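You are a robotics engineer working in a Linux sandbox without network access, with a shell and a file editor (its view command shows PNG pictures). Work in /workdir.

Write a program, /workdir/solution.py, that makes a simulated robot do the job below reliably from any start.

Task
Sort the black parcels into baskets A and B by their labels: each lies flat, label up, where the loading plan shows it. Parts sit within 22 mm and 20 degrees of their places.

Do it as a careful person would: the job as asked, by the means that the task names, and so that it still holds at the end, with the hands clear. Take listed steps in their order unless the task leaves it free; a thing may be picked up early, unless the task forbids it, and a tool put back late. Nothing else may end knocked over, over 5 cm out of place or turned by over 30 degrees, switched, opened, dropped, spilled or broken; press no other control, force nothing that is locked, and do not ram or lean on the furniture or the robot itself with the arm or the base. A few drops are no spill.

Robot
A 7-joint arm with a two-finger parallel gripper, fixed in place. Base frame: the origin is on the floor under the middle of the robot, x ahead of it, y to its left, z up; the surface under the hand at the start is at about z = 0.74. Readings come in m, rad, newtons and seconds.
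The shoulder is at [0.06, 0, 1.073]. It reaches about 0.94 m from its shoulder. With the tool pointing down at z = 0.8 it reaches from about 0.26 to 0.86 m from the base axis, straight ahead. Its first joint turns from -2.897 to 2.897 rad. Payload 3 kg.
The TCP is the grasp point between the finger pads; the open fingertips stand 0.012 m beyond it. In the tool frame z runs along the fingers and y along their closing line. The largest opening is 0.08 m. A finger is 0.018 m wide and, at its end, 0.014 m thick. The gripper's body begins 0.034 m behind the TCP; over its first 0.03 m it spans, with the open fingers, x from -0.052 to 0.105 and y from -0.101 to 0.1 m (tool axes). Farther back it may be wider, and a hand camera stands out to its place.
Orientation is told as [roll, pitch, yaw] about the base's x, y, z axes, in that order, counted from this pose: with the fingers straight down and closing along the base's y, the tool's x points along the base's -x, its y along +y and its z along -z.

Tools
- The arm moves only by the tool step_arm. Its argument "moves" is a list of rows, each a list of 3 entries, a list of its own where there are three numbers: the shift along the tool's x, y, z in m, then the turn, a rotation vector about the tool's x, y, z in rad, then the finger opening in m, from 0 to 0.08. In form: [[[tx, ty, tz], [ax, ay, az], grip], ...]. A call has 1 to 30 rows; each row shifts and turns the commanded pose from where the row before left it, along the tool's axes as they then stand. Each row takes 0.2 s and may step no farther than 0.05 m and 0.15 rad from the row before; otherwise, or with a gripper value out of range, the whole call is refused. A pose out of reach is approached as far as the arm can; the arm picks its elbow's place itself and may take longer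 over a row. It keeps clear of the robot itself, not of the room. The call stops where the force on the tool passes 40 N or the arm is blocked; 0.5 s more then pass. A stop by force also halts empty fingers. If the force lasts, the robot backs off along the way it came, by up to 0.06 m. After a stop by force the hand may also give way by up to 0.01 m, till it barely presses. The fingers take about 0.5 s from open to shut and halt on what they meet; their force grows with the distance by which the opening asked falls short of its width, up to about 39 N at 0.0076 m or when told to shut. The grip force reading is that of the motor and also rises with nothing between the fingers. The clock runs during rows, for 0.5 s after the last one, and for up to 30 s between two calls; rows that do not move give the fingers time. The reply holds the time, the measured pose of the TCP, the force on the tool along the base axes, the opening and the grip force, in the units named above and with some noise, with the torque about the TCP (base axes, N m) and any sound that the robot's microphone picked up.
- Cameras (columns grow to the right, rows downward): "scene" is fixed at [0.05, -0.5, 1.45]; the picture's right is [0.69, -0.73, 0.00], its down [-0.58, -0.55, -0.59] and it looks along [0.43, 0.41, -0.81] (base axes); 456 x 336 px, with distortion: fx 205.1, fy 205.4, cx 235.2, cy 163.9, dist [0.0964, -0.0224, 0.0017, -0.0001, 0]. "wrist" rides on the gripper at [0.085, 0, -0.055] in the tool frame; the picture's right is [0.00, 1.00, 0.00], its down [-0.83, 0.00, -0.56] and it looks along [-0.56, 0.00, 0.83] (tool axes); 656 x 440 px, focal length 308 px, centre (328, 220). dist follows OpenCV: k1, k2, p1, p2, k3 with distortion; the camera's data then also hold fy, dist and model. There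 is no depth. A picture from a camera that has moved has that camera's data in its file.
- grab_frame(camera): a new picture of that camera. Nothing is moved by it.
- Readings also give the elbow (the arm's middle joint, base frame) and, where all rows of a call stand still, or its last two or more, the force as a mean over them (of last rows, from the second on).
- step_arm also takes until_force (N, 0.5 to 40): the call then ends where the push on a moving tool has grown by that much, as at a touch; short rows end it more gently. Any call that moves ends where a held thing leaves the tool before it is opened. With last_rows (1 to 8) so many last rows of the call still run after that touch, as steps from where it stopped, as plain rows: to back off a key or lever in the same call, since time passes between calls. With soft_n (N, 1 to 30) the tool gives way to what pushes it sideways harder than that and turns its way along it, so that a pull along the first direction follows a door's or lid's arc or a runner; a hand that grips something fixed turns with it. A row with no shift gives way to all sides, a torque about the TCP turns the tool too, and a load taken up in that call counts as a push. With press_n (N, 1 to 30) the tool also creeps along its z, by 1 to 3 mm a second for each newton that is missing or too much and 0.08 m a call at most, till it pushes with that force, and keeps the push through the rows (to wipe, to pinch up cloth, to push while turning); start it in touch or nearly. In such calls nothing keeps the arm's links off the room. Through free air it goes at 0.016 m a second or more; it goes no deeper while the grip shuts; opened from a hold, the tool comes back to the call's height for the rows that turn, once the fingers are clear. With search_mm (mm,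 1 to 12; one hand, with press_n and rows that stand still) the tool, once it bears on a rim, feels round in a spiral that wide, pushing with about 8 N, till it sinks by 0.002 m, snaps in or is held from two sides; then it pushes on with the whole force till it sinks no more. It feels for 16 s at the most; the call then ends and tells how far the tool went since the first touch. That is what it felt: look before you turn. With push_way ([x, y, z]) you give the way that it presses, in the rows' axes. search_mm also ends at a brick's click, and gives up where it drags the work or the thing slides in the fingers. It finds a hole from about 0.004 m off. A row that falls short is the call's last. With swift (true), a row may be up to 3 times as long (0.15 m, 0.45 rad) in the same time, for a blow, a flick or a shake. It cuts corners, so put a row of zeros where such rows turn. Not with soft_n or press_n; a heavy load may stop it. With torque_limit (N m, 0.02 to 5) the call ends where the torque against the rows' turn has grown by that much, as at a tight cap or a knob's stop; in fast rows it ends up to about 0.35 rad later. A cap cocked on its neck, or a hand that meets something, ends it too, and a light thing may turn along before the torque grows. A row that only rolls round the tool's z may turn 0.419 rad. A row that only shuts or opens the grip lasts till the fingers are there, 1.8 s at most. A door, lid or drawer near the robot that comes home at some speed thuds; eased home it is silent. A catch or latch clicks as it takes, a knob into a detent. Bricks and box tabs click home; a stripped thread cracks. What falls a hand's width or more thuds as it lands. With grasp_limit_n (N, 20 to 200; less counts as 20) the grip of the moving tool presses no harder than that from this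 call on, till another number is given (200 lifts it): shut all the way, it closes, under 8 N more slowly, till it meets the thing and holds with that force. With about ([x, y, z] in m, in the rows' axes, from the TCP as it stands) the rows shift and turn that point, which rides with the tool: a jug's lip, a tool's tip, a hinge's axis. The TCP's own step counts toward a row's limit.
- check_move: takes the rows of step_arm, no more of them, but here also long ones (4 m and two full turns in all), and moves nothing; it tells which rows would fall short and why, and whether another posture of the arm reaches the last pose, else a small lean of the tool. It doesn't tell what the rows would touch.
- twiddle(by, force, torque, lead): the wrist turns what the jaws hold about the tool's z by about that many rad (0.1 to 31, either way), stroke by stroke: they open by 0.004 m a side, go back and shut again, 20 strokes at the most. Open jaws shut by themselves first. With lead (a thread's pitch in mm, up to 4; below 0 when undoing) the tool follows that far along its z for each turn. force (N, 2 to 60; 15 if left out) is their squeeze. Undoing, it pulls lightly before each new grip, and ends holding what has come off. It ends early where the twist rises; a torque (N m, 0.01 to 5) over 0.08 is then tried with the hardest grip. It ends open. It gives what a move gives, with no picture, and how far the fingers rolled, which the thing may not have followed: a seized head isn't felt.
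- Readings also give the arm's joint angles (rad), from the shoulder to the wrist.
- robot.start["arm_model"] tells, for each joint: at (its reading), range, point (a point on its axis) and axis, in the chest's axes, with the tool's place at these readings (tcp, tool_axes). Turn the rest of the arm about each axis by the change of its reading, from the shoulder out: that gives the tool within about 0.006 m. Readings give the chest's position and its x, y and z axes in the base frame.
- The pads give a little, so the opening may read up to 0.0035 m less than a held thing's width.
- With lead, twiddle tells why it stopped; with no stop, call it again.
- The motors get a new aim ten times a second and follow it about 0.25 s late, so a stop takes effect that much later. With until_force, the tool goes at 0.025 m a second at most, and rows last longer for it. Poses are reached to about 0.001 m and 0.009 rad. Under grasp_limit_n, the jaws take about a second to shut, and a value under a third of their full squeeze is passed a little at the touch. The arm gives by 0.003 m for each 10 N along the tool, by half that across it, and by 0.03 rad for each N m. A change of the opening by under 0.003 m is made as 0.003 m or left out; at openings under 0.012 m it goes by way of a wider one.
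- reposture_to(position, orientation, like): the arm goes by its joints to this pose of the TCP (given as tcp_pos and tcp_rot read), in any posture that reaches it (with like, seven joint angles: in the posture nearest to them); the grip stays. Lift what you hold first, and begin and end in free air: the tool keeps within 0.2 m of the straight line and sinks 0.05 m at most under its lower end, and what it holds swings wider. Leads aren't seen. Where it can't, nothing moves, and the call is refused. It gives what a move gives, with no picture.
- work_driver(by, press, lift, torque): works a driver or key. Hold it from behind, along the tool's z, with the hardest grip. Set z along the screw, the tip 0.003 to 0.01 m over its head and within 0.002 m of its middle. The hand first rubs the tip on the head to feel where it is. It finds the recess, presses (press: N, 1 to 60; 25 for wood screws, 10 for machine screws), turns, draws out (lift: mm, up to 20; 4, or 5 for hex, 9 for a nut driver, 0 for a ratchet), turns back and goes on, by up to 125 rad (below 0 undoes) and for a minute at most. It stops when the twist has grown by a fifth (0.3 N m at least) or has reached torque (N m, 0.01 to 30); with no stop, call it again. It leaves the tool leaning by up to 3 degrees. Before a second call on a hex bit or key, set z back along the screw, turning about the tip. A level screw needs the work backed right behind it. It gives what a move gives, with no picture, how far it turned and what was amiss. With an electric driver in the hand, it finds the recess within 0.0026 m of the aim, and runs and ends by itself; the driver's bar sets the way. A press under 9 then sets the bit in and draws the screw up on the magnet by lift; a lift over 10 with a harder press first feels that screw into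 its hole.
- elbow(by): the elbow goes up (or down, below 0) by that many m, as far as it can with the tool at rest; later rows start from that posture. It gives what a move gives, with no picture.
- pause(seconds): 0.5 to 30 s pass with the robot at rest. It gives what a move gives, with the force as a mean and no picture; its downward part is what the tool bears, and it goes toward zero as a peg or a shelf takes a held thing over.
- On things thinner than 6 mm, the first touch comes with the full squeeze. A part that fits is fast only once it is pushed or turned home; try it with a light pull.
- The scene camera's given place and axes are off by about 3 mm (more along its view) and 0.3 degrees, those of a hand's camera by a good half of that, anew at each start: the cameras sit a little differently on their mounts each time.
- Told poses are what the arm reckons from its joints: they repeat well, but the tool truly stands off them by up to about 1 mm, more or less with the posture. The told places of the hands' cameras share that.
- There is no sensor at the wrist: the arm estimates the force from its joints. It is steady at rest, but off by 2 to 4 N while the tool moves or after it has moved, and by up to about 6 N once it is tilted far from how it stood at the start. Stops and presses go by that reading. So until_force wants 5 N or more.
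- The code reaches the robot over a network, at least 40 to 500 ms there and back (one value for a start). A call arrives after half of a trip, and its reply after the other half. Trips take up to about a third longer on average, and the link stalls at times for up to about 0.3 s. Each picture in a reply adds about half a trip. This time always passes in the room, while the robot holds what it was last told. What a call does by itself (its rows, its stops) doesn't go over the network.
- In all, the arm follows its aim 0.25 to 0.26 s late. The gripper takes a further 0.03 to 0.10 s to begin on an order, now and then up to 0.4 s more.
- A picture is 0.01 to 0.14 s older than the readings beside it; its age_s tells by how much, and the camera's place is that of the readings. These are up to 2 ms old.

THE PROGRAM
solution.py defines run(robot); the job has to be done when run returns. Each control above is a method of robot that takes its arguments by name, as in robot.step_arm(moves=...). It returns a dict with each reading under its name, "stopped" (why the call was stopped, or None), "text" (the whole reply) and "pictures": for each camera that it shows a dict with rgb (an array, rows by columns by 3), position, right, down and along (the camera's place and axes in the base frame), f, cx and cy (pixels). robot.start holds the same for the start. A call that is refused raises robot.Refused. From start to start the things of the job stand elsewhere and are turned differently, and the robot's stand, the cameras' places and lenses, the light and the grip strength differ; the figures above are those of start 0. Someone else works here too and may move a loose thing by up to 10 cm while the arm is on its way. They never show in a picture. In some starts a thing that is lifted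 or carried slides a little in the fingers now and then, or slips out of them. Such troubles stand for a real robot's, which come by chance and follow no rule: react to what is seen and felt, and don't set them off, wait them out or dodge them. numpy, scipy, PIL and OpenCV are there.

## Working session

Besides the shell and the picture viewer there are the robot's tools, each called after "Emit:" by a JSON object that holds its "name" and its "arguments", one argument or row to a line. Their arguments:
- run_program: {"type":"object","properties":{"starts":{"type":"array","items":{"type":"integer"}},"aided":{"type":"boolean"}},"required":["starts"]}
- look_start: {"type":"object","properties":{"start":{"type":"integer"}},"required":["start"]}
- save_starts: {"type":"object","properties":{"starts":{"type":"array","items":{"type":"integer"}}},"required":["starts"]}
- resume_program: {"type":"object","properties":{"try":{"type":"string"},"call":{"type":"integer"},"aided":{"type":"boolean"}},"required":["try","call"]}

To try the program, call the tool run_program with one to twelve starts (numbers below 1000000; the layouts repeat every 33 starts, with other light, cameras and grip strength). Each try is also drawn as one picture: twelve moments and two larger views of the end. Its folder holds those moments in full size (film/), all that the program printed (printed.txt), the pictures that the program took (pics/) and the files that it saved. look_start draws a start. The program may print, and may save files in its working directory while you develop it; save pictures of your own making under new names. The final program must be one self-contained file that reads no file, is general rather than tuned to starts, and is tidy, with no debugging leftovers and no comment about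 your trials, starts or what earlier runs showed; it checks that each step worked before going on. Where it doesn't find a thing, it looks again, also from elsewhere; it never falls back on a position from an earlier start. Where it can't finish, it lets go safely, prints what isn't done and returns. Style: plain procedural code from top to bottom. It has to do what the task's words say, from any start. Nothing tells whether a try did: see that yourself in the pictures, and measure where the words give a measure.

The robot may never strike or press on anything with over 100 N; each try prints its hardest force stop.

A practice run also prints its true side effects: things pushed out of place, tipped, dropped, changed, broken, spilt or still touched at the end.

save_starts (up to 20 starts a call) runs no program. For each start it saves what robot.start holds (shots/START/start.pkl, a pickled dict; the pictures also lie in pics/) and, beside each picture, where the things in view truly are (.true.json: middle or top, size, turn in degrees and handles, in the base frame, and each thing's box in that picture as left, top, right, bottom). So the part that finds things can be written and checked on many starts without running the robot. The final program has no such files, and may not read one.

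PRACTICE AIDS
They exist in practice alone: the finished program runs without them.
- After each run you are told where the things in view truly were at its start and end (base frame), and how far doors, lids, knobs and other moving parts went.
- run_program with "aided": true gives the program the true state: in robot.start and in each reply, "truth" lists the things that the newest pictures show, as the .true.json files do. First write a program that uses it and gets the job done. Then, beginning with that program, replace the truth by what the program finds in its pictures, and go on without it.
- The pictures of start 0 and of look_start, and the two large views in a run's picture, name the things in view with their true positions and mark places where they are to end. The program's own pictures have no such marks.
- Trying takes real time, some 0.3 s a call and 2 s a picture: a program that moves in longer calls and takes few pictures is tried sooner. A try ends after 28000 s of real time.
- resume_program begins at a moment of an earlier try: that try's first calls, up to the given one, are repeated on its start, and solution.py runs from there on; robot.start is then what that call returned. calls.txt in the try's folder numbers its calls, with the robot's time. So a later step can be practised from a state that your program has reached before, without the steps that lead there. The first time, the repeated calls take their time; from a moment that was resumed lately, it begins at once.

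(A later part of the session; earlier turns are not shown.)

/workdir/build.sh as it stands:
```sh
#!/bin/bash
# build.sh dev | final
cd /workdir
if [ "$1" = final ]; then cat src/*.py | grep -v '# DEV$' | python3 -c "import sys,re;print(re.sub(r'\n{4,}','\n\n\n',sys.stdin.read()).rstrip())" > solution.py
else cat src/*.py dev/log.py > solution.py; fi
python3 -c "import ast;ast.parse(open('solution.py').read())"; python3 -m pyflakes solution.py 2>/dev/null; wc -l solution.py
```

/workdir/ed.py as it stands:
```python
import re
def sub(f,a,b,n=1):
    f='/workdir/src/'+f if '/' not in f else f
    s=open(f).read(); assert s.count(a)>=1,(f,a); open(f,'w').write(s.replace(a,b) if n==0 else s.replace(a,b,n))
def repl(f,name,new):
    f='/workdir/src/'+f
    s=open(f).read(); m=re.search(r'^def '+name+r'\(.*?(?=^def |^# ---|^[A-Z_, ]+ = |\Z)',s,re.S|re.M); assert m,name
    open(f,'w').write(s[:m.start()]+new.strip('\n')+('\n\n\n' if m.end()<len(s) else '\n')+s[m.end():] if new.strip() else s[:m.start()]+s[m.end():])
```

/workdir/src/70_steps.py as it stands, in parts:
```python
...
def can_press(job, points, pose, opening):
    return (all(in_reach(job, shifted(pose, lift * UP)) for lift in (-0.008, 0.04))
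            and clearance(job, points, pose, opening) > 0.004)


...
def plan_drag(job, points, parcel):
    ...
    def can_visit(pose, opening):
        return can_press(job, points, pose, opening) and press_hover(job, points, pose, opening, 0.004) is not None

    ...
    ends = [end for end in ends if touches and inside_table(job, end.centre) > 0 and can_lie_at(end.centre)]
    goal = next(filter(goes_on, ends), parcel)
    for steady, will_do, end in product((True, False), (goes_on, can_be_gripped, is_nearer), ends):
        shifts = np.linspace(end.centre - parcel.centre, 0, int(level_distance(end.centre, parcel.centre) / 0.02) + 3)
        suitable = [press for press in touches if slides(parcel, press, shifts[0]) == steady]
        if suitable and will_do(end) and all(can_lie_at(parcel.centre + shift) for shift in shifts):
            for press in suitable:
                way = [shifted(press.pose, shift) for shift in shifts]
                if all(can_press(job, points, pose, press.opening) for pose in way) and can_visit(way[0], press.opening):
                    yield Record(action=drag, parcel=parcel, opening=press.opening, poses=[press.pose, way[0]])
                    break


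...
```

```bash
cd /workdir && python3 - <<'E'
from ed import sub
sub('70_steps.py','''                if all(can_press(job, points, pose, press.opening) for pose in way) and can_visit(way[0], press.opening):
''','''                if (all(can_press(job, points, pose, press.opening) for pose in way)
                        and can_visit(way[0], press.opening)):
''')
E
./build.sh final; awk 'length>120' solution.py; ./build.sh dev; cat src/80_act.py src/90_main.py
```

```text
1904 solution.py
1967 solution.py

# ---------------------------------------------------------------- doing a step

def close_in(job, parcel, pose):
    """Checks a parcel from close by. Gives it as seen, and the pose moved along with it."""
    lookout = backed_off(pose, 0.06)
    in_sight = pose[4] > -1 and label_up(parcel) and not screened(job, lookout, parcel.centre)
    path = route(job, lookout) if in_sight and clearance(job, obstacles(job), lookout, WIDEST) > 0.008 else None
    if path is not None:
        follow_route(job, path)
        view = take_view(job)
    else:
        view = view_from(job, parcel.centre, pose[3], 10, 0.19)
    before = changed(parcel)
    note_view(job, view)
    seen = next((other for other in job.parcels if other is parcel or (other.code and other.code == parcel.code)), None)
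    if seen is None and any(other.view is view and level_distance(other.centre, before.centre) < 0.027
                            for other in job.parcels):
        raise Replan
    if seen is None or not (seen.view is view or refit_dark_parcel(job, view, seen)):
        forget(job, [parcel])
        job.letdowns.append(before.centre)
        raise Mishap("a parcel is not where it was")
    turn = Rotation.from_matrix(seen.axes @ before.axes.T).as_rotvec(degrees=True)
    if np.linalg.norm(seen.centre - before.centre) > 0.012 or np.linalg.norm(turn) > 12:
        raise Replan
    point = seen.centre + turned(turn[2]) @ (pose[:3] - before.centre)
    if lies_on_ground(job, seen) and label_up(seen) and abs(pose[2] - before.centre[2]) < half_height(before):
        point[2] = max(point[2], pose[2])
    return seen, make_pose(point, pose[3] + turn[2], pose[4])


def pick_up(job, parcel, grip):
    parcel, pose = close_in(job, parcel, grip.pose)
    grip = next(possible(job, obstacles(job, parcel), parcel, [changed(grip, pose=pose)], 0.001), None)
    if grip is None:
        raise Replan
    set_fingers(job, grip.opening)
    travel(job, backed_off(pose, STAND_OFF))
    lose_track(job, parcel)
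    if feel_towards(job, pose) > 0.004:
        raise Mishap("the fingers met something on their way to a parcel")
    set_fingers(job, 0)
    width = job.reading["opening"]
    if width < EMPTY_GRIP or (lies_ready(job, parcel) and abs(width - grip.width) > 0.007):
        job.letdowns.append(parcel.centre)
        set_fingers(job, grip.opening)
        raise Mishap("the fingers did not close on the parcel")
    job.held = Record(parcel=parcel, pose=job.pose.copy(), width=width, turn=0)


def lose_track(job, parcel):
    """Drops what is known of a parcel's place, as it is about to be moved."""
    forget(job, [parcel])
    if parcel.code:
        job.places[parcel.code].sightings = []


def check_hold(job):
    if abs(job.reading["opening"] - job.held.width) > 0.008:
        raise Mishap("the parcel is no longer held as it was")


def let_go(job, play):
    move(job, [raised(job.pose, job.pose[2] + 0.001)])
    set_fingers(job, job.held.width + play)
    job.held = None


def put_down(job, pose, play):
    """Feels the held parcel down, lets go of it and backs off."""
    travel(job, raised(pose, pose[2] + (0.035 if not in_basket(job, pose[:3]) else 0.075)))
    check_hold(job)
    left = feel_towards(job, raised(pose, pose[2] - 0.004))
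    check_hold(job)
    if left > (0.01 if in_basket(job, pose[:3]) else 0.03):
        raise Mishap("the parcel met something on its way down")
    parcel = carried(job.held.parcel, job.held.pose, job.pose)
    if np.abs(parcel.axes[2]).max() > 0.97:
        vertical = parcel.axes[:, np.abs(parcel.axes[2]).argmax()]
        parcel.axes = Rotation.align_vectors([np.sign(vertical[2]) * UP], [vertical])[0].as_matrix() @ parcel.axes
        parcel.centre[2] = ground_at(job, parcel.centre) + half_height(parcel)
    let_go(job, play)
    job.parcels.append(parcel)
    follow(job, way_in(job.pose)[2:4], 0.015)
    return parcel


def look_again(job, parcel):
    """Sees where a parcel came to lie after it was handled."""
    set_fingers(job, WIDEST)
    if in_basket(job, parcel.centre):
        view = look_into_basket(job, parcel.centre, job.pose[3])
    else:
        view = look_at(job, parcel.centre, job.pose[3], 25, 0.24)
    seen = not any(other is parcel for other in job.parcels) or (
        lies_on_ground(job, parcel) and not label_up(parcel) and refit_dark_parcel(job, view, parcel))
    if not seen or len(job.parcels) < len(job.places):
        forget(job, [parcel])
        inspect(job, parcel.centre)


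def carry(job, step):
    pick_up(job, step.parcel, step.grip)
    look_again(job, put_down(job, step.poses[1] + (job.held.pose - step.grip.pose) * [0, 0, 1, 0, 0], 0.016))


def check_load(job):
    """Checks over the basket that the parcel has not slid in the fingers and that the basket has not moved."""
    view, held = take_view(job), job.held
    load = carried(held.parcel, held.pose, job.pose)
    quad = find_labels(view, list(job.places)).get(load.code)
    if quad is not None:
        top = load.axes[:, 2] * (load.size[2] / 2 - 0.001)
        middle, axes, _ = fit_label(view, quad, job.places[load.code].label, load.centre + top, load.axes)
        print('in hand',((middle-load.centre-top)@load.axes*1e3).round(1),round(np.degrees(np.arcsin(axes[2,0])),1))  # DEV
        if abs(axes[2, 0]) > 0.16 or np.linalg.norm(middle - load.centre - top) > 0.004:
            load = changed(load, centre=middle - axes[:, 2] * np.linalg.norm(top), axes=axes)
            held.parcel, held.pose = load, job.pose.copy()
    else: print('in hand: no label')  # DEV
    view.blocked |= silhouette(view, corners_of(load, 0.006))
    basket, _, share = fit_rim([view], job.basket, (10, 4))
    print('hover rim',((basket-job.basket)*[1e3,1e3,1]).round(1),round(share,2))  # DEV
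    if share < 0.3 or level_distance(basket, job.basket) > 0.006:
        look_down_on_baskets(job, job.basket)


def stow(job, step):
    pick_up(job, step.parcel, step.grip)
    travel(job, raised(step.poses[1], BASKET_TOP + 0.05))
    check_hold(job)
    check_load(job)
    release = basket_release(job, obstacles(job), job.held.parcel, job.held)
    if release is None:
        raise Mishap("there is no room in the basket for the parcel as it is held")
    look_again(job, put_down(job, release, RELEASE_PLAY))


def drag(job, step):
    parcel, pose = close_in(job, step.parcel, step.poses[0])
    shift, points = step.poses[1][:3] - step.poses[0][:3], obstacles(job, parcel)
    hover, away = (press_hover(job, points, shifted(pose, way), step.opening, 0.002) for way in (0 * shift, shift))
    if hover is None or away is None:
        raise Replan
    set_fingers(job, step.opening)
    travel(job, hover)
    lose_track(job, parcel)
    feel_towards(job, shifted(pose, 0.016 * unit(pose[:3] - hover[:3])))
    if (not job.reading["stopped"] or job.pose[2] > pose[2] + 0.016
            or clearance(job, points, job.pose, step.opening) < 0.001):
        raise Mishap("the fingers did not come down on the parcel")
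    start = raised(job.pose, np.clip(pose[2], job.pose[2] - 0.0025, job.pose[2]) - 0.0015)
    follow(job, [start, shifted(start, shift)], 0.005, until_force=25)
    follow(job, [raised(job.pose, job.pose[2] + 0.005), away], 0.015)
    job.parcels.append(changed(parcel, centre=parcel.centre + shift))
    look_again(job, job.parcels[-1])


def push(job, step):
    parcel = step.parcel
    set_fingers(job, step.openings[0])
    travel(job, raised(step.poses[0], BASKET_TOP + 0.005))
    lose_track(job, parcel)
    for opening, start, end in zip(step.openings, step.poses[::2], step.poses[1::2]):
        if feel_towards(job, start) > 0.004:
            raise Mishap("the fingers met something in the basket")
        set_fingers(job, opening)
        follow(job, [end], 0.005)
    back = 0.005 * unit(start[:3] - end[:3])
    follow(job, [shifted(end, back), raised(shifted(end, back), BASKET_TOP + 0.005)], 0.02)
    place = job.places[parcel.code]
    job.parcels.append(changed(parcel, centre=from_basket(job, [place.u, place.v, parcel.centre[2]])))
    look_again(job, job.parcels[-1])


def lift_clear(job):
    if job.pose[2] < BASKET_TOP:
        away = backed_off(job.pose, 0.035)
        move(job, [away, raised(away, max(away[2], BASKET_TOP + 0.03))], 0.02)


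def set_down_here(job):
    """Feels what the hand holds down right below it, lets go and lifts the hand."""
    if job.held is not None:
        feel_towards(job, raised(job.pose, TABLE + FINGER_TIP))
        let_go(job, RELEASE_PLAY)
    lift_clear(job)


def free_hand(job):
    """Lifts the hand clear and sets what it still holds down: on a free spot, or failing that right below."""
    set_fingers(job, job.opening)
    if job.reading["opening"] < EMPTY_GRIP:
        job.held = None
    job.doubts.append(job.pose[:3])
    lift_clear(job)
    if job.held is not None:
        job.held.width = job.reading["opening"]
        releases = islice(table_releases(job, obstacles(job), job.held.parcel, job.held, False), 12)
        pose = next((pose for pose in releases
                     if not worn_out(job, pose) and route(job, raised(pose, pose[2] + 0.035))), None)
        if pose is None:
            set_down_here(job)
        else:
            job.tried.append(pose)
            forget(job, [put_down(job, pose, 0.016)])
        job.doubts.append(job.pose[:3])
    set_fingers(job, WIDEST)


# ---------------------------------------------------------------- the job

def persist(job, stage):
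    """Does a stage of the preparation, and again from higher up if it goes wrong."""
    for _ in range(2):
        try:
            return stage(job)
        except Mishap as mishap:
            print(f"Trying again: {mishap}.")
            move(job, [raised(job.pose, max(job.pose[2], FREE_HEIGHT))])
            unwind(job)
    return stage(job)


def give_up_on_one(job):
    """Stops waiting for an end row parcel, so that the others can be loaded. Tells whether there was one."""
    placed = [parcel.code for parcel in job.parcels if at_home(job, parcel)]
    missing = [code for code, place in job.places.items()
               if code not in placed + job.given_up and abs(place.v) > END_ROW]
    job.given_up += missing[:1]
    return bool(missing)


def load_baskets(job):
    """Takes step after step until a fresh look at both baskets leaves nothing to do."""
    upset, checked, searches, checks = False, False, 0, 0
    for _ in range(STEPS_PER_PARCEL * len(job.places)):
        step = None
        try:
            if upset:
                free_hand(job)
                upset = False
            unwind(job)
            clear_doubts(job)
            if len(job.parcels) < len(job.places) and searches < 3:
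                search(job)
                searches += len(job.parcels) < len(job.places)
            step = choose_step(job)
            dev_step(job, step)  # DEV
            if step is not None:
                checked = False
                job.tried.append(step.poses[0])
                step.action(job, step)
            elif not checked:
                checked, checks = True, checks + 1
                job.tried = [] if checks < 3 else job.tried
                check_baskets(job)
                job.doubts = [parcel.centre for parcel in job.parcels if not in_basket(job, parcel.centre)]
            elif not give_up_on_one(job):
                return
        except Replan:
            print('replan')  # DEV
            set_fingers(job, WIDEST)
        except (Mishap, job.robot.Refused) as mishap:
            print(f"Trying again: {mishap}.")
            upset = True
            if step is not None:
                job.doubts.append(step.parcel.centre)


def run(robot):
    job = Record(robot=robot, shoulder=np.array([0.06, 0.0, robot.start["chest position"][2]]), opening=WIDEST,
                 basket=None, sides=None, camera_fix=None, board=np.zeros((0, 3)), places={}, table=None,
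                 clutter=[], gaps=[], parcels=[], held=None, doubts=[], letdowns=[], tried=[], given_up=[])
    note_reading(job, robot.start)
    dev_start(job)  # DEV
    try:
        persist(job, find_baskets)
        persist(job, read_plan)
        persist(job, survey_table)
        load_baskets(job)
        free_hand(job)
        look_down_on_baskets(job, job.basket)
    except (Mishap, robot.Refused) as mishap:
        print(f"Stopped: {mishap}.")
        set_down_here(job)
    dev_end(job)  # DEV
    done = [parcel.code for parcel in job.parcels if at_home(job, parcel)]
    left = sorted(set(job.places) - set(done))
    print("All parcels are in their places." if done and not left else f"Not in place: {', '.join(left) or 'all'}.")
```

Emit:
{"name": "run_program", "arguments": {
  "starts": [106,110,111,112,113,114,115,116,117,118]
}}

```text
start 106: the program ran to its end; ended at 1262 s after 865 calls; force stops 0; side effects: none; picture: runs/028_start106/film.png
truly, at the start (base frame, m): 
truly, at the end (base frame, m): route parcel middle [0.324, 0.591, 0.755], turned -45.0 degrees; route parcel middle [0.389, 0.524, 0.759], turned -44.0 degrees; route parcel middle [0.274, 0.542, 0.756], turned -45.0 degrees; route parcel middle [0.349, 0.486, 0.757], turned -45.0 degrees; route parcel middle [0.224, 0.493, 0.754], turned -45.0 degrees; route parcel middle [0.302, 0.439, 0.758], turned -45.0 degrees; route parcel middle [0.186, 0.454, 0.76], turned -44.0 degrees; route parcel middle [0.496, 0.417, 0.758], turned -45.0 degrees; route parcel middle [0.562, 0.351, 0.757], turned -44.0 degrees; route parcel middle [0.456, 0.381, 0.754], turned -45.0 degrees; route parcel middle [0.525, 0.312, 0.756], turned -44.0 degrees; route parcel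 middle [0.408, 0.331, 0.759], turned -45.0 degrees; route parcel middle [0.475, 0.263, 0.755], turned -45.0 degrees; double basket middle [0.375, 0.403, 0.785], turned -45.0 degrees; loading plan middle [0.592, 0.622, 0.873], turned -45.0 degrees
truly, parts that move: brown mailer right inner wall turns from 90 (shut) to 0 (open) degrees: 0 at the start, 0 to 0 on the way, 0 at the end
Trying again: a move ended early (stopped in row 2: the held thing left the tool; the comm
Trying again: a move ended early (stopped in row 10: the held thing left the tool; the com
END # 865 n 13 worst [11.  1.]
All parcels are in their places.

start 110: the program ran to its end; ended at 1407 s after 757 calls; force stops 0; side effects: none; picture: runs/028_start110/film.png
truly, at the start (base frame, m): 
truly, at the end (base frame, m): route parcel middle [0.545, 0.042, 0.755], turned -90.0 degrees; route parcel middle [0.545, -0.055, 0.759], turned -89.0 degrees; route parcel middle [0.49, 0.04, 0.756], turned -89.0 degrees; route parcel middle [0.476, -0.055, 0.757], turned -90.0 degrees; route parcel middle [0.423, 0.039, 0.754], turned -90.0 degrees; route parcel middle [0.406, -0.055, 0.758], turned -89.0 degrees; route parcel middle [0.353, 0.039, 0.76], turned -89.0 degrees; route parcel middle [0.543, -0.205, 0.758], turned -89.0 degrees; route parcel middle [0.547, -0.299, 0.757], turned -89.0 degrees; route parcel middle [0.49, -0.203, 0.754], turned -90.0 degrees; route parcel middle [0.491, -0.3, 0.756], turned -90.0 degrees; route parcel middle [0.421, -0.205, 0.759], turned -90.0 degrees; route parcel middle [0.424, -0.298, 0.755], turned -90.0 degrees; double basket middle [0.45, -0.13, 0.785], turned -90.0 degrees; loading plan middle [0.782, -0.167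, 0.873], turned -85.0 degrees
truly, parts that move: brown mailer right inner wall turns from 90 (shut) to 0 (open) degrees: 0 at the start, 0 to 0 on the way, 0 at the end
END # 757 n 13 worst [12.3  1.2]
All parcels are in their places.

start 111: the program ran to its end; ended at 1314 s after 741 calls; force stops 0; side effects: none; picture: runs/028_start111/film.png
truly, at the start (base frame, m): 
truly, at the end (base frame, m): route parcel middle [0.288, 0.556, 0.755], turned -45.0 degrees; route parcel middle [0.352, 0.489, 0.759], turned -44.0 degrees; route parcel middle [0.237, 0.505, 0.756], turned -45.0 degrees; route parcel middle [0.304, 0.44, 0.757], turned -45.0 degrees; route parcel middle [0.187, 0.457, 0.754], turned -45.0 degrees; route parcel middle [0.254, 0.389, 0.758], turned -44.0 degrees; route parcel middle [0.15, 0.419, 0.76], turned -44.0 degrees; route parcel middle [0.461, 0.381, 0.758], turned -45.0 degrees; route parcel middle [0.529, 0.315, 0.757], turned -44.0 degrees; route parcel middle [0.424, 0.345, 0.754], turned -45.0 degrees; route parcel middle [0.488, 0.279, 0.756], turned -44.0 degrees; route parcel middle [0.375, 0.296, 0.759], turned -45.0 degrees; route parcel middle [0.441, 0.228, 0.755], turned -45.0 degrees; double basket middle [0.34, 0.368, 0.785], turned -45.0 degrees; loading plan middle [0.613, 0.544, 0.873], turned -51.0 degrees
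truly, parts that move: brown mailer right inner wall turns from 90 (shut) to 0 (open) degrees: 0 at the start, 0 to 0 on the way, 0 at the end
END # 741 n 13 worst [13.6  1. ]
All parcels are in their places.

start 112: the program ran to its end; ended at 1137 s after 768 calls; force stops 0; side effects: none; picture: runs/028_start112/film.png
truly, at the start (base frame, m): 
truly, at the end (base frame, m): route parcel middle [0.322, 0.521, 0.755], turned -45.0 degrees; route parcel middle [0.389, 0.456, 0.759], turned -44.0 degrees; route parcel middle [0.275, 0.471, 0.756], turned -45.0 degrees; route parcel middle [0.34, 0.405, 0.757], turned -45.0 degrees; route parcel middle [0.225, 0.424, 0.754], turned -45.0 degrees; route parcel middle [0.292, 0.354, 0.758], turned -44.0 degrees; route parcel middle [0.187, 0.384, 0.76], turned -44.0 degrees; route parcel middle [0.497, 0.347, 0.758], turned -45.0 degrees; route parcel middle [0.565, 0.282, 0.757], turned -44.0 degrees; route parcel middle [0.459, 0.308, 0.754], turned -45.0 degrees; route parcel middle [0.524, 0.243, 0.756], turned -44.0 degrees; route parcel middle [0.411, 0.26, 0.759], turned -45.0 degrees; route parcel middle [0.478, 0.194, 0.755], turned -45.0 degrees; double basket middle [0.375, 0.332, 0.785], turned -45.0 degrees; loading plan middle [0.584, 0.531, 0.873], turned -51.0 degrees
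truly, parts that move: brown mailer right inner wall turns from 90 (shut) to 0 (open) degrees: 0 at the start, 0 to 0 on the way, 0 at the end
END # 768 n 13 worst [11.1  1.1]
All parcels are in their places.

start 113: the program ran to its end; ended at 1132 s after 729 calls; force stops 0; side effects: none; picture: runs/028_start113/film.png
truly, at the start (base frame, m): 
truly, at the end (base frame, m): route parcel middle [0.553, -0.219, 0.755], turned -135.0 degrees; route parcel middle [0.487, -0.284, 0.759], turned -135.0 degrees; route parcel middle [0.503, -0.17, 0.756], turned -135.0 degrees; route parcel middle [0.437, -0.237, 0.757], turned -135.0 degrees; route parcel middle [0.454, -0.122, 0.754], turned -135.0 degrees; route parcel middle [0.388, -0.186, 0.758], turned -134.0 degrees; route parcel middle [0.416, -0.085, 0.76], turned -135.0 degrees; route parcel middle [0.381, -0.389, 0.758], turned -135.0 degrees; route parcel middle [0.316, -0.457, 0.757], turned -134.0 degrees; route parcel middle [0.344, -0.355, 0.754], turned -135.0 degrees; route parcel middle [0.28, -0.419, 0.756], turned -134.0 degrees; route parcel middle [0.295, -0.306, 0.759], turned -135.0 degrees; route parcel middle [0.228, -0.371, 0.755], turned -135.0 degrees; double basket middle [0.368, -0.269, 0.785], turned -135.0 degrees; loading plan middle [0.591, -0.539, 0.873], turned -133.0 degrees
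truly, parts that move: brown mailer right inner wall turns from 90 (shut) to 0 (open) degrees: 0 at the start, 0 to 0 on the way, 0 at the end
END # 729 n 13 worst [12.7  0.9]
All parcels are in their places.

start 114: the program ran to its end; ended at 1790 s after 804 calls; force stops 0; side effects: none; picture: runs/028_start114/film.png
truly, at the start (base frame, m): route parcel middle [0.708, -0.414, 0.752], turned 90.0 degrees; route parcel middle [0.425, 0.27, 0.756], turned -80.0 degrees; route parcel middle [0.378, -0.316, 0.753], turned -6.0 degrees; route parcel middle [0.68, 0.476, 0.754], turned 72.0 degrees; route parcel middle [0.427, -0.52, 0.751], turned -65.0 degrees; route parcel middle [0.649, 0.352, 0.755], turned -168.0 degrees; route parcel middle [0.654, -0.317, 0.757], turned -175.0 degrees; route parcel middle [0.328, 0.448, 0.755], turned 29.0 degrees; route parcel middle [0.34, 0.33, 0.754], turned 4.0 degrees; route parcel middle [0.555, -0.389, 0.75], turned -79.0 degrees; route parcel middle [0.523, 0.423, 0.753], turned -8.0 degrees; route parcel middle [0.501, 0.313, 0.755], turned -94.0 degrees; route parcel middle [0.352, -0.379, 0.752], turned -176.0 degrees; double basket middle [0.45, -0.03, 0.785], turned -90.0 degrees; loading plan middle [0.72, 0.057, 0.873], turned -91.0 degrees
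truly, at the end (base frame, m): route parcel middle [0.708, -0.414, 0.752], turned 90.0 degrees; route parcel middle [0.544, 0.047, 0.759], turned -89.0 degrees; route parcel middle [0.525, -0.404, 0.753], turned 26.0 degrees; route parcel middle [0.508, 0.15, 0.757], turned -32.0 degrees; route parcel middle [0.423, 0.141, 0.754], turned -90.0 degrees; route parcel middle [0.404, 0.047, 0.758], turned -89.0 degrees; route parcel middle [0.352, 0.141, 0.76], turned -90.0 degrees; route parcel middle [0.546, -0.104, 0.758], turned -90.0 degrees; route parcel middle [0.547, -0.199, 0.757], turned -89.0 degrees; route parcel middle [0.492, -0.105, 0.754], turned -90.0 degrees; route parcel middle [0.492, -0.199, 0.756], turned -90.0 degrees; route parcel middle [0.423, -0.102, 0.759], turned -90.0 degrees; route parcel middle [0.424, -0.199, 0.755], turned -89.0 degrees; double basket middle [0.45, -0.03, 0.785], turned -90.0 degrees; loading plan middle [0.72, 0.057, 0.873], turned -91.0 degrees
truly, parts that move: brown mailer right inner wall turns from 90 (shut) to 0 (open) degrees: 0 at the start, 0 to 0 on the way, 0 at the end; brown mailer right lid wing turns from 90 (shut) to 0 (open) degrees: 0 at the start, 0 to 0 on the way, 0 at the end
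Trying again: a move ended early (stopped in row 24: the held thing left the tool; the com
Trying again: a move ended early (stopped in row 7: the held thing left the tool; the comm
END # 804 n 13 worst [576.6 180. ]
Not in place: A1, A3, A4.

start 115: the program ran to its end; ended at 1694 s after 874 calls; force stops 0; side effects: none; picture: runs/028_start115/film.png
truly, at the start (base frame, m): route parcel middle [0.552, -0.614, 0.752], turned 58.0 degrees; route parcel middle [0.444, 0.178, 0.756], turned -103.0 degrees; route parcel middle [0.442, -0.458, 0.753], turned -32.0 degrees; route parcel middle [0.622, 0.235, 0.754], turned -111.0 degrees; route parcel middle [0.327, -0.582, 0.751], turned 150.0 degrees; route parcel middle [0.723, 0.148, 0.755], turned 10.0 degrees; route parcel middle [0.564, -0.482, 0.757], turned -97.0 degrees; route parcel middle [0.353, 0.335, 0.755], turned 35.0 degrees; route parcel middle [0.338, 0.203, 0.754], turned 76.0 degrees; route parcel middle [0.447, -0.561, 0.75], turned 37.0 degrees; route parcel middle [0.496, 0.277, 0.753], turned -21.0 degrees; route parcel middle [0.532, 0.166, 0.755], turned 68.0 degrees; route parcel middle [0.327, -0.465, 0.752], turned -25.0 degrees; double basket middle [0.45, -0.13, 0.785], turned -90.0 degrees; loading plan middle [0.739, -0.206, 0.873], turned -97.0 degrees
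truly, at the end (base frame, m): route parcel middle [0.544, -0.054, 0.759], turned -89.0 degrees; route parcel middle [0.476, -0.054, 0.757], turned -90.0 degrees; route parcel middle [0.407, -0.055, 0.758], turned -89.0 degrees; route parcel middle [0.355, 0.042, 0.76], turned -90.0 degrees; route parcel middle [0.545, -0.205, 0.758], turned -90.0 degrees; route parcel middle [0.546, -0.301, 0.757], turned -89.0 degrees; route parcel middle [0.493, -0.205, 0.754], turned -90.0 degrees; route parcel middle [0.492, -0.301, 0.756], turned -90.0 degrees; route parcel middle [0.422, -0.203, 0.759], turned -90.0 degrees; route parcel middle [0.424, -0.505, 0.752], turned -25.0 degrees
truly, parts that move: brown mailer right inner wall turns from 90 (shut) to 0 (open) degrees: 0 at the start, 0 to 0 on the way, 0 at the end
to look from.
Trying again: there is no place to look from.
Trying again: there is no place to look from.
Trying again: there is no place to look from.
Trying again: there is no place to look from.
Trying again: there is no place to look from.
Trying again: there is no place to look from.
Trying again: there is no place to look from.
Trying again: there is no place to look from.
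Trying again: there is no place to look from.
Trying again: there is no place to look from.
Trying again: there is no place to look from.
Trying again: there is no place to look from.
Trying again: there is no place to look from.
Trying again: there is no place to look from.
Trying again: there is no place to look from.
Trying again: there is no place to look from.
Trying again: there is no place to look from.
Trying again: there is no place to look from.
Trying again: there is no place to look from.
Trying again: there is no place to look from.
Trying again: there is no place to look from.
Trying again: there is no place to look from.
Trying again: there is no place to look from.
Trying again: there is no place to look from.
Trying again: there is no place to look from.
Trying again: there is no place to look from.
Trying again: there is no place to look from.
Trying again: there is no place to look from.
Trying again: there is no place to look from.
Trying again: there is no place to look from.
Trying again: there is no place to look from.
Trying again: there is no place to look from.
Trying again: there is no place to look from.
Trying again: there is no place to look from.
Trying again: there is no place to look from.
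Trying again: there is no place to look from.
Trying again: there is no place to look from.
Trying again: there is no place to look from.
Trying again: there is no place to look from.
Trying again: there is no place to look from.
Trying again: there is no place to look from.
Trying again: there is no place to look from.
Trying again: there is no place to look from.
Trying again: there is no place to look from.
Trying again: there is no place to look from.
Trying again: there is no place to look from.
Trying again: there is no place to look from.
Trying again: there is no place to look from.
Trying again: there is no place to look from.
Trying again: there is no place to look from.
Trying again: there is no place to look from.
Trying again: there is no place to look from.
Stopped: there is no place to look from.
END # 874 n 13 worst [205.3  64.3]
Not in place: B6.

start 116: the program ran to its end; ended at 1413 s after 777 calls; force stops 0; side effects: none; picture: runs/028_start116/film.png
truly, at the start (base frame, m): route parcel middle [0.725, 0.187, 0.752], turned -34.0 degrees; route parcel middle [0.099, 0.573, 0.756], turned -158.0 degrees; route parcel middle [0.604, 0.162, 0.753], turned 43.0 degrees; route parcel middle [0.105, 0.764, 0.754], turned -129.0 degrees; route parcel middle [0.564, 0.013, 0.751], turned -85.0 degrees; route parcel middle [0.274, 0.774, 0.755], turned -124.0 degrees; route parcel middle [0.765, 0.381, 0.757], turned 133.0 degrees; route parcel middle [-0.083, 0.632, 0.755], turned -57.0 degrees; route parcel middle [0.028, 0.484, 0.754], turned -11.0 degrees; route parcel middle [0.653, 0.072, 0.75], turned 48.0 degrees; route parcel middle [0.029, 0.628, 0.753], turned 40.0 degrees; route parcel middle [0.148, 0.687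, 0.755], turned -78.0 degrees; route parcel middle [0.486, 0.08, 0.752], turned 55.0 degrees; double basket middle [0.339, 0.368, 0.785], turned -45.0 degrees; loading plan middle [0.524, 0.63, 0.873], turned -57.0 degrees
truly, at the end (base frame, m): route parcel middle [0.288, 0.557, 0.755], turned -45.0 degrees; route parcel middle [0.354, 0.49, 0.759], turned -45.0 degrees; route parcel middle [0.25, 0.52, 0.756], turned -45.0 degrees; route parcel middle [0.315, 0.451, 0.757], turned -45.0 degrees; route parcel middle [0.201, 0.471, 0.754], turned -45.0 degrees; route parcel middle [0.267, 0.403, 0.758], turned -45.0 degrees; route parcel middle [0.15, 0.423, 0.76], turned -45.0 degrees; route parcel middle [0.461, 0.382, 0.758], turned -45.0 degrees; route parcel middle [0.53, 0.316, 0.757], turned -44.0 degrees; route parcel middle [0.411, 0.334, 0.754], turned -45.0 degrees; route parcel middle [0.489, 0.278, 0.756], turned -44.0 degrees; route parcel middle [0.362, 0.285, 0.759], turned -44.0 degrees; route parcel middle [0.441, 0.229, 0.755], turned -45.0 degrees; double basket middle [0.34, 0.368, 0.785], turned -45.0 degrees; loading plan middle [0.524, 0.63, 0.873], turned -57.0 degrees
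truly, parts that move: brown mailer right inner wall turns from 90 (shut) to 0 (open) degrees: 0 at the start, 0 to 0 on the way, 0 at the end
Trying again: a move ended early (stopped in row 4: the held thing left the tool; the comm
END # 777 n 13 worst [11.8  1. ]
All parcels are in their places.

start 117: the program ran to its end; ended at 1551 s after 861 calls; force stops 0; side effects: none; picture: runs/028_start117/film.png
truly, at the start (base frame, m): route parcel middle [0.728, 0.368, 0.752], turned 143.0 degrees; route parcel middle [0.004, 0.654, 0.756], turned -17.0 degrees; route parcel middle [0.494, 0.261, 0.753], turned 57.0 degrees; route parcel middle [-0.01, 0.834, 0.754], turned -119.0 degrees; route parcel middle [0.503, 0.024, 0.751], turned -132.0 degrees; route parcel middle [0.233, 0.778, 0.755], turned 155.0 degrees; route parcel middle [0.609, 0.253, 0.757], turned -128.0 degrees; route parcel middle [-0.128, 0.781, 0.755], turned -143.0 degrees; route parcel middle [-0.083, 0.562, 0.754], turned -38.0 degrees; route parcel middle [0.66, 0.139, 0.75], turned 88.0 degrees; route parcel middle [-0.074, 0.739, 0.753], turned 42.0 degrees; route parcel middle [0.128, 0.732, 0.755], turned -39.0 degrees; route parcel middle [0.425, 0.111, 0.752], turned -11.0 degrees
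truly, at the end (base frame, m): route parcel middle [0.216, 0.626, 0.755], turned -45.0 degrees; route parcel middle [0.282, 0.56, 0.759], turned -45.0 degrees; route parcel middle [0.184, 0.581, 0.756], turned -45.0 degrees; route parcel middle [0.235, 0.51, 0.757], turned -45.0 degrees; route parcel middle [0.129, 0.54, 0.754], turned -45.0 degrees; route parcel middle [0.186, 0.459, 0.758], turned -44.0 degrees; route parcel middle [0.081, 0.489, 0.76], turned -45.0 degrees; route parcel middle [0.39, 0.453, 0.758], turned -45.0 degrees; route parcel middle [0.456, 0.386, 0.757], turned -43.0 degrees; route parcel middle [0.351, 0.416, 0.754], turned -45.0 degrees; route parcel middle [0.407, 0.338, 0.756], turned -45.0 degrees; route parcel middle [0.303, 0.366, 0.759], turned -45.0 degrees; route parcel middle [0.359, 0.289, 0.755], turned -45.0 degrees; double basket middle [0.269, 0.438, 0.785], turned -45.0 degrees; loading plan middle [0.548, 0.614, 0.873], turned -46.0 degrees
truly, parts that move: brown mailer right inner wall turns from 90 (shut) to 0 (open) degrees: 0 at the start, 0 to 0 on the way, 0 at the end
END # 861 n 13 worst [13.6  2.1]
All parcels are in their places.

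start 118: the program ran to its end; ended at 1450 s after 813 calls; force stops 0; side effects: none; picture: runs/028_start118/film.png
truly, at the start (base frame, m): 
truly, at the end (base frame, m): route parcel middle [0.359, 0.483, 0.755], turned -45.0 degrees; route parcel middle [0.424, 0.417, 0.759], turned -45.0 degrees; route parcel middle [0.309, 0.435, 0.756], turned -45.0 degrees; route parcel middle [0.386, 0.379, 0.757], turned -45.0 degrees; route parcel middle [0.26, 0.386, 0.754], turned -45.0 degrees; route parcel middle [0.339, 0.33, 0.758], turned -45.0 degrees; route parcel middle [0.221, 0.349, 0.76], turned -44.0 degrees; route parcel middle [0.531, 0.31, 0.758], turned -45.0 degrees; route parcel middle [0.601, 0.244, 0.757], turned -45.0 degrees; route parcel middle [0.494, 0.272, 0.754], turned -45.0 degrees; route parcel middle [0.56, 0.205, 0.756], turned -45.0 degrees; route parcel middle [0.445, 0.225, 0.759], turned -45.0 degrees; route parcel middle [0.514, 0.156, 0.755], turned -45.0 degrees; double basket middle [0.41, 0.297, 0.785], turned -45.0 degrees; loading plan middle [0.59, 0.531, 0.873], turned -49.0 degrees
truly, parts that move: brown mailer right inner wall turns from 90 (shut) to 0 (open) degrees: 0 at the start, 0 to 0 on the way, 0 at the end
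Trying again: a move ended early (stopped in row 7: the held thing left the tool; the comm
Trying again: the parcel is no longer held as it was.
Trying again: a move ended early (stopped in row 9: the held thing left the tool; the comm
END # 813 n 13 worst [10.8  0.6]
All parcels are in their places.
```

```bash
cd /workdir; cat lg.sh; ./lg.sh 028_start114 170 | tail -90
```

```text
#!/bin/bash
# compact log
grep -v "the force on the tool changed by as much" runs/$1/log.txt | grep -v "^in hand: no" | grep -v "^hover rim" | grep -v "^refit" | sed -E 's/ cpu=[0-9]+//; s/up \[-?0\. +-?0\. +1\.\] //; s/size \[[^]]*\] //' | awk '/ push /{print substr($0,1,60); next} {print substr($0,1,'${2:-170}')}'
basket [  0.4494  -0.0289 -90.0828] [ 0.3 -1.8 -1.5  1.3  0.   0.8] 0.94 tags 2.04
   drift 3.6
   merits 0.52 0.5 blob [-452.   73.  753.] [ 0.  0. -1.] [74. 35. 27.] 3.2 0.72
   merits 0.73 0.69 blob [288. -71. 753.] [ 0.  0. -1.] [65. 37. 27.] 2.0 0.91
== #45 t=58 n=13 stow A7 [288. 206. 756.] yaw -85 | [(288, 206, 756, 95, 0), (-170, -27, 759, -180, 0)]
== #70 t=98 n=13 push A7 [-171.  -27.  759.] yaw 0 | [(-169,
== #87 t=125 n=13 stow A2 [-300.  -25.  755.] yaw 10 | [(-309, -27, 756, 10, 0), (-85, 27, 759, 0, 0)]
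== #119 t=177 n=13 push A2 [-76.  26. 758.] yaw -1 | [(-76, 
== #137 t=207 n=13 stow A4 [-505.  230.  754.] yaw 162 up [ 0. -0.  1.] | [(-505, 230, 756, 162, 0), (-75, 26, 759, 0, 0)]
replan
== #142 t=216 n=13 stow A4 [-480.  150.  754.] yaw 161 | [(-480, 150, 756, 161, 0), (-75, 26, 759, 0, 0)]
   #153 stopped: stopped in row 24: the held thing left the tool; the commanded pose is now the measured one [0.4989, 0.1294, 0.8778] [0.4, 1.3, 1.2]
Trying again: a move ended early (stopped in row 24: the held thing left the tool; the commanded pose is now the measured one).
unwind [ 1.09 -0.54 -0.98  2.35 -0.09  1.26  1.25] [ 0.27 -0.3  -0.25  2.35  0.26  1.29  0.93]
== #179 t=269 n=13 stow B1 [-478. -120.  755.] yaw 119 | [(-478, -120, 756, -61, 0), (76, 26, 759, -180, 0)]
== #209 t=348 n=13 push B1 [ 75.  26. 757.] yaw 0 up [ 0. -0
== #229 t=382 n=13 stow B2 [-360. -110.  754.] yaw 94 | [(-360, -110, 756, 94, 0), (171, 27, 759, 0, 0)]
== #253 t=448 n=13 push B2 [170.  27. 757.] yaw 0 | [(169, -
== #270 t=474 n=13 stow B3 [359. 104. 751.] yaw 11 | [(359, 104, 756, -169, 0), (75, 25, 759, -180, 0)]
== #299 t=548 n=13 push B3 [ 76.  25. 754.] yaw 0 | [(76, -1
== #315 t=574 n=13 carry B5 [-343.   52.  755.] yaw -4 | [(-363, 53, 756, 176, 0), (-332, -16, 756, 26, 0)]
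== #337 t=638 n=13 stow B5 [-352.  -25.  755.] yaw -154 | [(-352, -25, 756, 26, 0), (75, -27, 759, -180, 0)]
== #365 t=709 n=13 carry None [-452.   73.  753.] yaw -99 up [ 0.  0. -1.] | [(-452, 73, 756, 81, 0), (-375, 25, 756, 81, 0)]
== #388 t=770 n=13 carry None [-375.   27.  754.] yaw -100 up [ 0.  0. -1.] | [(-378, 6, 759, -100, 45), (-396, 29, 798, -130, -45)]
   #399 stopped: stopped in row 7: the held thing left the tool; the commanded pose is now the measured one [0.4614, 0.3531, 0.8152] [-1.0, 1.5, -0.1]
Trying again: a move ended early (stopped in row 7: the held thing left the tool; the commanded pose is now the measured one).
   merits 0.75 0.7 blob [-374.    6.  753.] [ 0.  0. -1.] [75. 37. 27.] 3.0 0.91
== #412 t=835 n=13 carry None [-374.    6.  753.] yaw 82 up [ 0.  0. -1.] | [(-371, 27, 759, 82, 45), (-376, -6, 799, 82, -45)]
   tight 13.7
unwind [ 2.86  0.53 -1.98  2.58 -0.46  0.42  1.46] [-0.03 -0.34  0.92  2.54 -0.84  0.55  1.72]
== #437 t=906 n=13 carry None [-377.    2.  777.] yaw 12 up [ 1. -0.  0.] | [(-376, 7, 799, -99, -45), (-378, -21, 759, -99, 45)]
== #459 t=942 n=13 stow B4 [-376.    1.  754.] yaw -99 | [(-376, 1, 756, -99, 0), (170, 27, 759, 0, 0)]
== #485 t=1013 n=13 push B4 [170.  26. 756.] yaw -1 | [(169,
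== #498 t=1032 n=13 carry A6 [-380.  201.  755.] yaw -78 | [(-376, 182, 759, 102, -30), (-381, 56, 759, 72, -30)]
== #520 t=1094 n=13 stow A6 [-377.   75.  755.] yaw -107 | [(-377, 75, 756, -107, 0), (-75, -26, 759, 0, 0)]
== #547 t=1169 n=13 push A6 [-76. -27. 758.] yaw -1 | [(-76,
== #560 t=1188 n=13 carry None [289. -72. 753.] yaw -97 up [ 0.  0. -1.] | [(289, -72, 759, 173, -18), (375, 100, 759, -157, -18)]
== #583 t=1253 n=13 stow B6 [349. -98. 752.] yaw -86 | [(349, -98, 756, -86, 0), (170, -26, 759, 0, 0)]
   tight 4.8
unwind [ 1.37  0.48 -2.1   2.24  0.66  1.51  0.56] [-0.5  -0.22 -0.09  2.28  0.31  1.31  0.87]
== #613 t=1334 n=13 carry None [375.  99. 753.] yaw -66 up [ 0. -0. -1.] | [(381, 84, 759, -66, 45), (399, -55, 789, 84, -45)]
== #634 t=1399 n=13 carry None [399. -48. 772.] yaw -14 up [ 1.  0. -0.] | [(399, -43, 789, 86, 60), (374, 84, 759, 86, -30)]
== #655 t=1433 n=13 check
unwind [-1.56  0.44  1.86  2.11 -0.25  1.52  0.53] [ 0.3  -0.1  -0.13  2.12  0.08  1.49  0.22]
== #708 t=1542 n=13 check
== #709 t=1542 n=13 stow A5 [491. -24. 751.] yaw 25 | [(491, -24, 756, -155, 0), (-170, -27, 759, -180, 0)]
in hand [-1.3  0.2 -0.7] -0.3
== #734 t=1610 n=13 carry A3 [374. 101. 753.] yaw 86 | [(374, 101, 756, 86, 0), (375, 75, 756, 116, 0)]
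== #756 t=1671 n=13 check
   drift 3.8
== #799 t=1762 n=13 check
END # 804 n 13 worst [576.6 180. ]
Not in place: A1, A3, A4.
```

```bash
cd /workdir && ./lg.sh 028_start115 170 | grep -v 'no place to look' | tail -60
```

```text
basket [  0.4498  -0.1294 -90.1222] [-1.1 -1.  -1.2  0.6  1.5  0.5] 1.0 tags 2.11
   merits 0.76 0.72 blob [-408.   45.  754.] [ 0.  0. -1.] [74. 38. 27.] 3.9 0.92
   merits 0.63 0.62 blob [328.  -8. 754.] [ 0.  0. -1.] [65. 36. 27.] 2.0 0.94
== #45 t=60 n=13 stow A7 [352. 115. 756.] yaw -7 | [(352, 115, 756, 173, 0), (-170, -27, 759, -180, 0)]
== #70 t=104 n=13 push A7 [-171.  -26.  759.] yaw -1 | [(-16
== #87 t=132 n=13 stow B1 [-465.  -98.  754.] yaw 125 | [(-465, -98, 756, -55, 0), (76, 26, 759, -180, 0)]
== #112 t=175 n=13 push B1 [ 74.  27. 757.] yaw 0 | [(76, -2
== #129 t=202 n=13 stow A1 [484. 102. 752.] yaw 148 | [(484, 102, 756, -32, 0), (-170, 26, 759, -180, 0)]
   drift 3.1
in hand [-1.6  0.3 -0.2] 0.4
== #158 t=253 n=13 push A1 [-171.   27.  754.] yaw 0 | [(-16
== #175 t=281 n=13 stow A5 [ 452. -123.  751.] yaw -120 | [(452, -123, 756, 60, 0), (-170, -24, 759, -180, 0)]
in hand [-1.5 -0.3  0.2] 0.2
== #200 t=323 n=13 push A5 [-171.  -26.  753.] yaw 0 | [(-17
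unwind [-0.83 -0.8   0.96  2.51  0.26  1.16 -1.71] [ 0.25 -0.43  0.    2.5  -0.39  1.21 -1.15]
== #215 t=350 n=13 stow B3 [430.  -3. 750.] yaw 127 | [(430, -3, 756, -53, 0), (75, 22, 759, -180, 0)]
   drift 3.2
== #243 t=399 n=13 push B3 [ 75.  23. 753.] yaw 0 | [(76, -2
== #256 t=420 n=13 carry None [-408.   45.  754.] yaw 69 up [ 0.  0. -1.] | [(-415, 25, 759, -111, 45), (-451, 55, 798, -81, -45)]
== #277 t=457 n=13 carry None [-451.   49.  777.] yaw 171 up [-1.  0. -0.] | [(-450, 43, 798, 100, -45), (-457, -95, 759, -110, 45)]
   #287 short: row 5 (row 5: the arm would meet the robot's body; short by 0.01 m and 0.227 rad; another posture of the arm r
   #288 short: row 5 (row 5: the arm would meet the robot's body; short by 0.006 m and 0.122 rad; another posture of the arm 
== #301 t=502 n=13 carry None [328.  -8. 754.] yaw -123 up [ 0.  0. -1.] | [(337, 6, 759, -123, -30), (377, 45, 789, -63, 60)]
   #302 short: row 2, 3 (row 2: the arm would meet the robot's body; short by 0.562 m and 0.262 rad; another posture of the a
   #303 short: row 2, 3 (row 2: the arm would meet the robot's body; short by 0.562 m and 0.262 rad; another posture of the a
   #304 short: row 2, 3 (row 2: the arm would meet the robot's body; short by 0.562 m and 0.262 rad; another posture of the a
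   #305 short: row 2, 3 (row 2: the arm would meet the robot's body; short by 0.562 m and 0.262 rad; another posture of the a
   #306 short: row 2, 3 (row 2: the arm would meet the robot's body; short by 0.56 m and 0.244 rad; another posture of the ar
   #307 short: row 2, 3 (row 2: the arm would meet the robot's body; short by 0.554 m and 0.244 rad; another posture of the a
unwind [ 0.93 -1.12 -1.66  1.77 -0.1   0.97  1.74] [-1.65  0.44  0.58  1.71  0.87  1.23  1.18]
== #332 t=558 n=13 carry None [374.  51. 773.] yaw 3 up [-1. -0.  0.] | [(374, 51, 790, 117, 0), (375, 50, 790, -33, 0)]
== #354 t=597 n=13 carry None [375.  52. 773.] yaw -25 up [-1. -0.  0.] | [(380, 49, 790, 146, -45), (383, 35, 759, -64, 45)]
== #377 t=640 n=13 stow A3 [375.  51. 754.] yaw -64 | [(375, 51, 756, 116, 0), (-170, 26, 759, -180, 0)]
in hand [-0.7  0.1  0. ] -0.6
== #401 t=681 n=13 carry A2 [-308.   -7.  755.] yaw -14 | [(-327, -2, 759, 166, 18), (-369, -6, 759, -164, 18)]
unwind [-0.48 -0.48  1.07  2.28  0.12  1.18 -1.39] [ 0.47 -0.22  0.21  2.28 -0.26  1.2  -1.08]
== #425 t=718 n=13 stow A2 [-349.    0.  755.] yaw 16 | [(-349, 0, 756, 16, 0), (-75, 27, 759, 0, 0)]
== #450 t=759 n=13 push A2 [-75.  27. 758.] yaw 0 | [(-75, -
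== #467 t=787 n=13 stow A6 [-279.  274.  755.] yaw 100 | [(-279, 274, 756, 100, 0), (-75, -27, 759, 0, 0)]
== #492 t=826 n=13 push A6 [-76. -27. 758.] yaw 0 | [(-76, 1
== #505 t=847 n=13 carry B5 [-296.   81.  755.] yaw 159 | [(-296, 81, 759, 159, 35), (-350, 25, 759, -171, 35)]
== #529 t=884 n=13 stow B5 [-350.   26.  755.] yaw -172 | [(-350, 26, 756, 8, 0), (75, -27, 759, -180, 0)]
== #553 t=928 n=13 carry B2 [-334. -112.  754.] yaw 166 | [(-334, -112, 759, 166, 18), (-350, 25, 759, 16, 18)]
== #576 t=966 n=13 stow B2 [-352.   25.  754.] yaw 16 | [(-352, 25, 756, 16, 0), (170, 27, 759, 0, 0)]
in hand [ 0.3 -1.1  0.2] 0.4
== #601 t=1003 n=13 push B2 [172.  27. 757.] yaw 0 | [(169, 
== #618 t=1031 n=13 stow B4 [-449.  -74.  753.] yaw 70 | [(-449, -74, 756, 70, 0), (170, 27, 759, 0, 0)]
in hand [-0.3 -1.2 -0.3] -0.1
== #644 t=1073 n=13 push B4 [170.  26. 756.] yaw 0 up [ 0. -
== #657 t=1093 n=13 carry A4 [-365.  171.  753.] yaw -21 | [(-365, 171, 756, 159, 0), (-350, 200, 756, -171, 0)]
== #680 t=1129 n=13 stow A4 [-351.  201.  753.] yaw 9 | [(-351, 201, 756, 9, 0), (-75, 25, 759, 0, 0)]
== #705 t=1172 n=13 carry B6 [ 334. -122.  752.] yaw 65 | [(338, -113, 759, 65, 35), (379, -16, 759, 65, 35)]
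unwind [ 2.09 -1.1  -2.22  0.44 -1.01  2.34 -0.34] [-0.72  0.95 -0.31  0.6  -0.05  2.16 -0.55]
END # 874 n 13 worst [205.3  64.3]
Not in place: B6.
```

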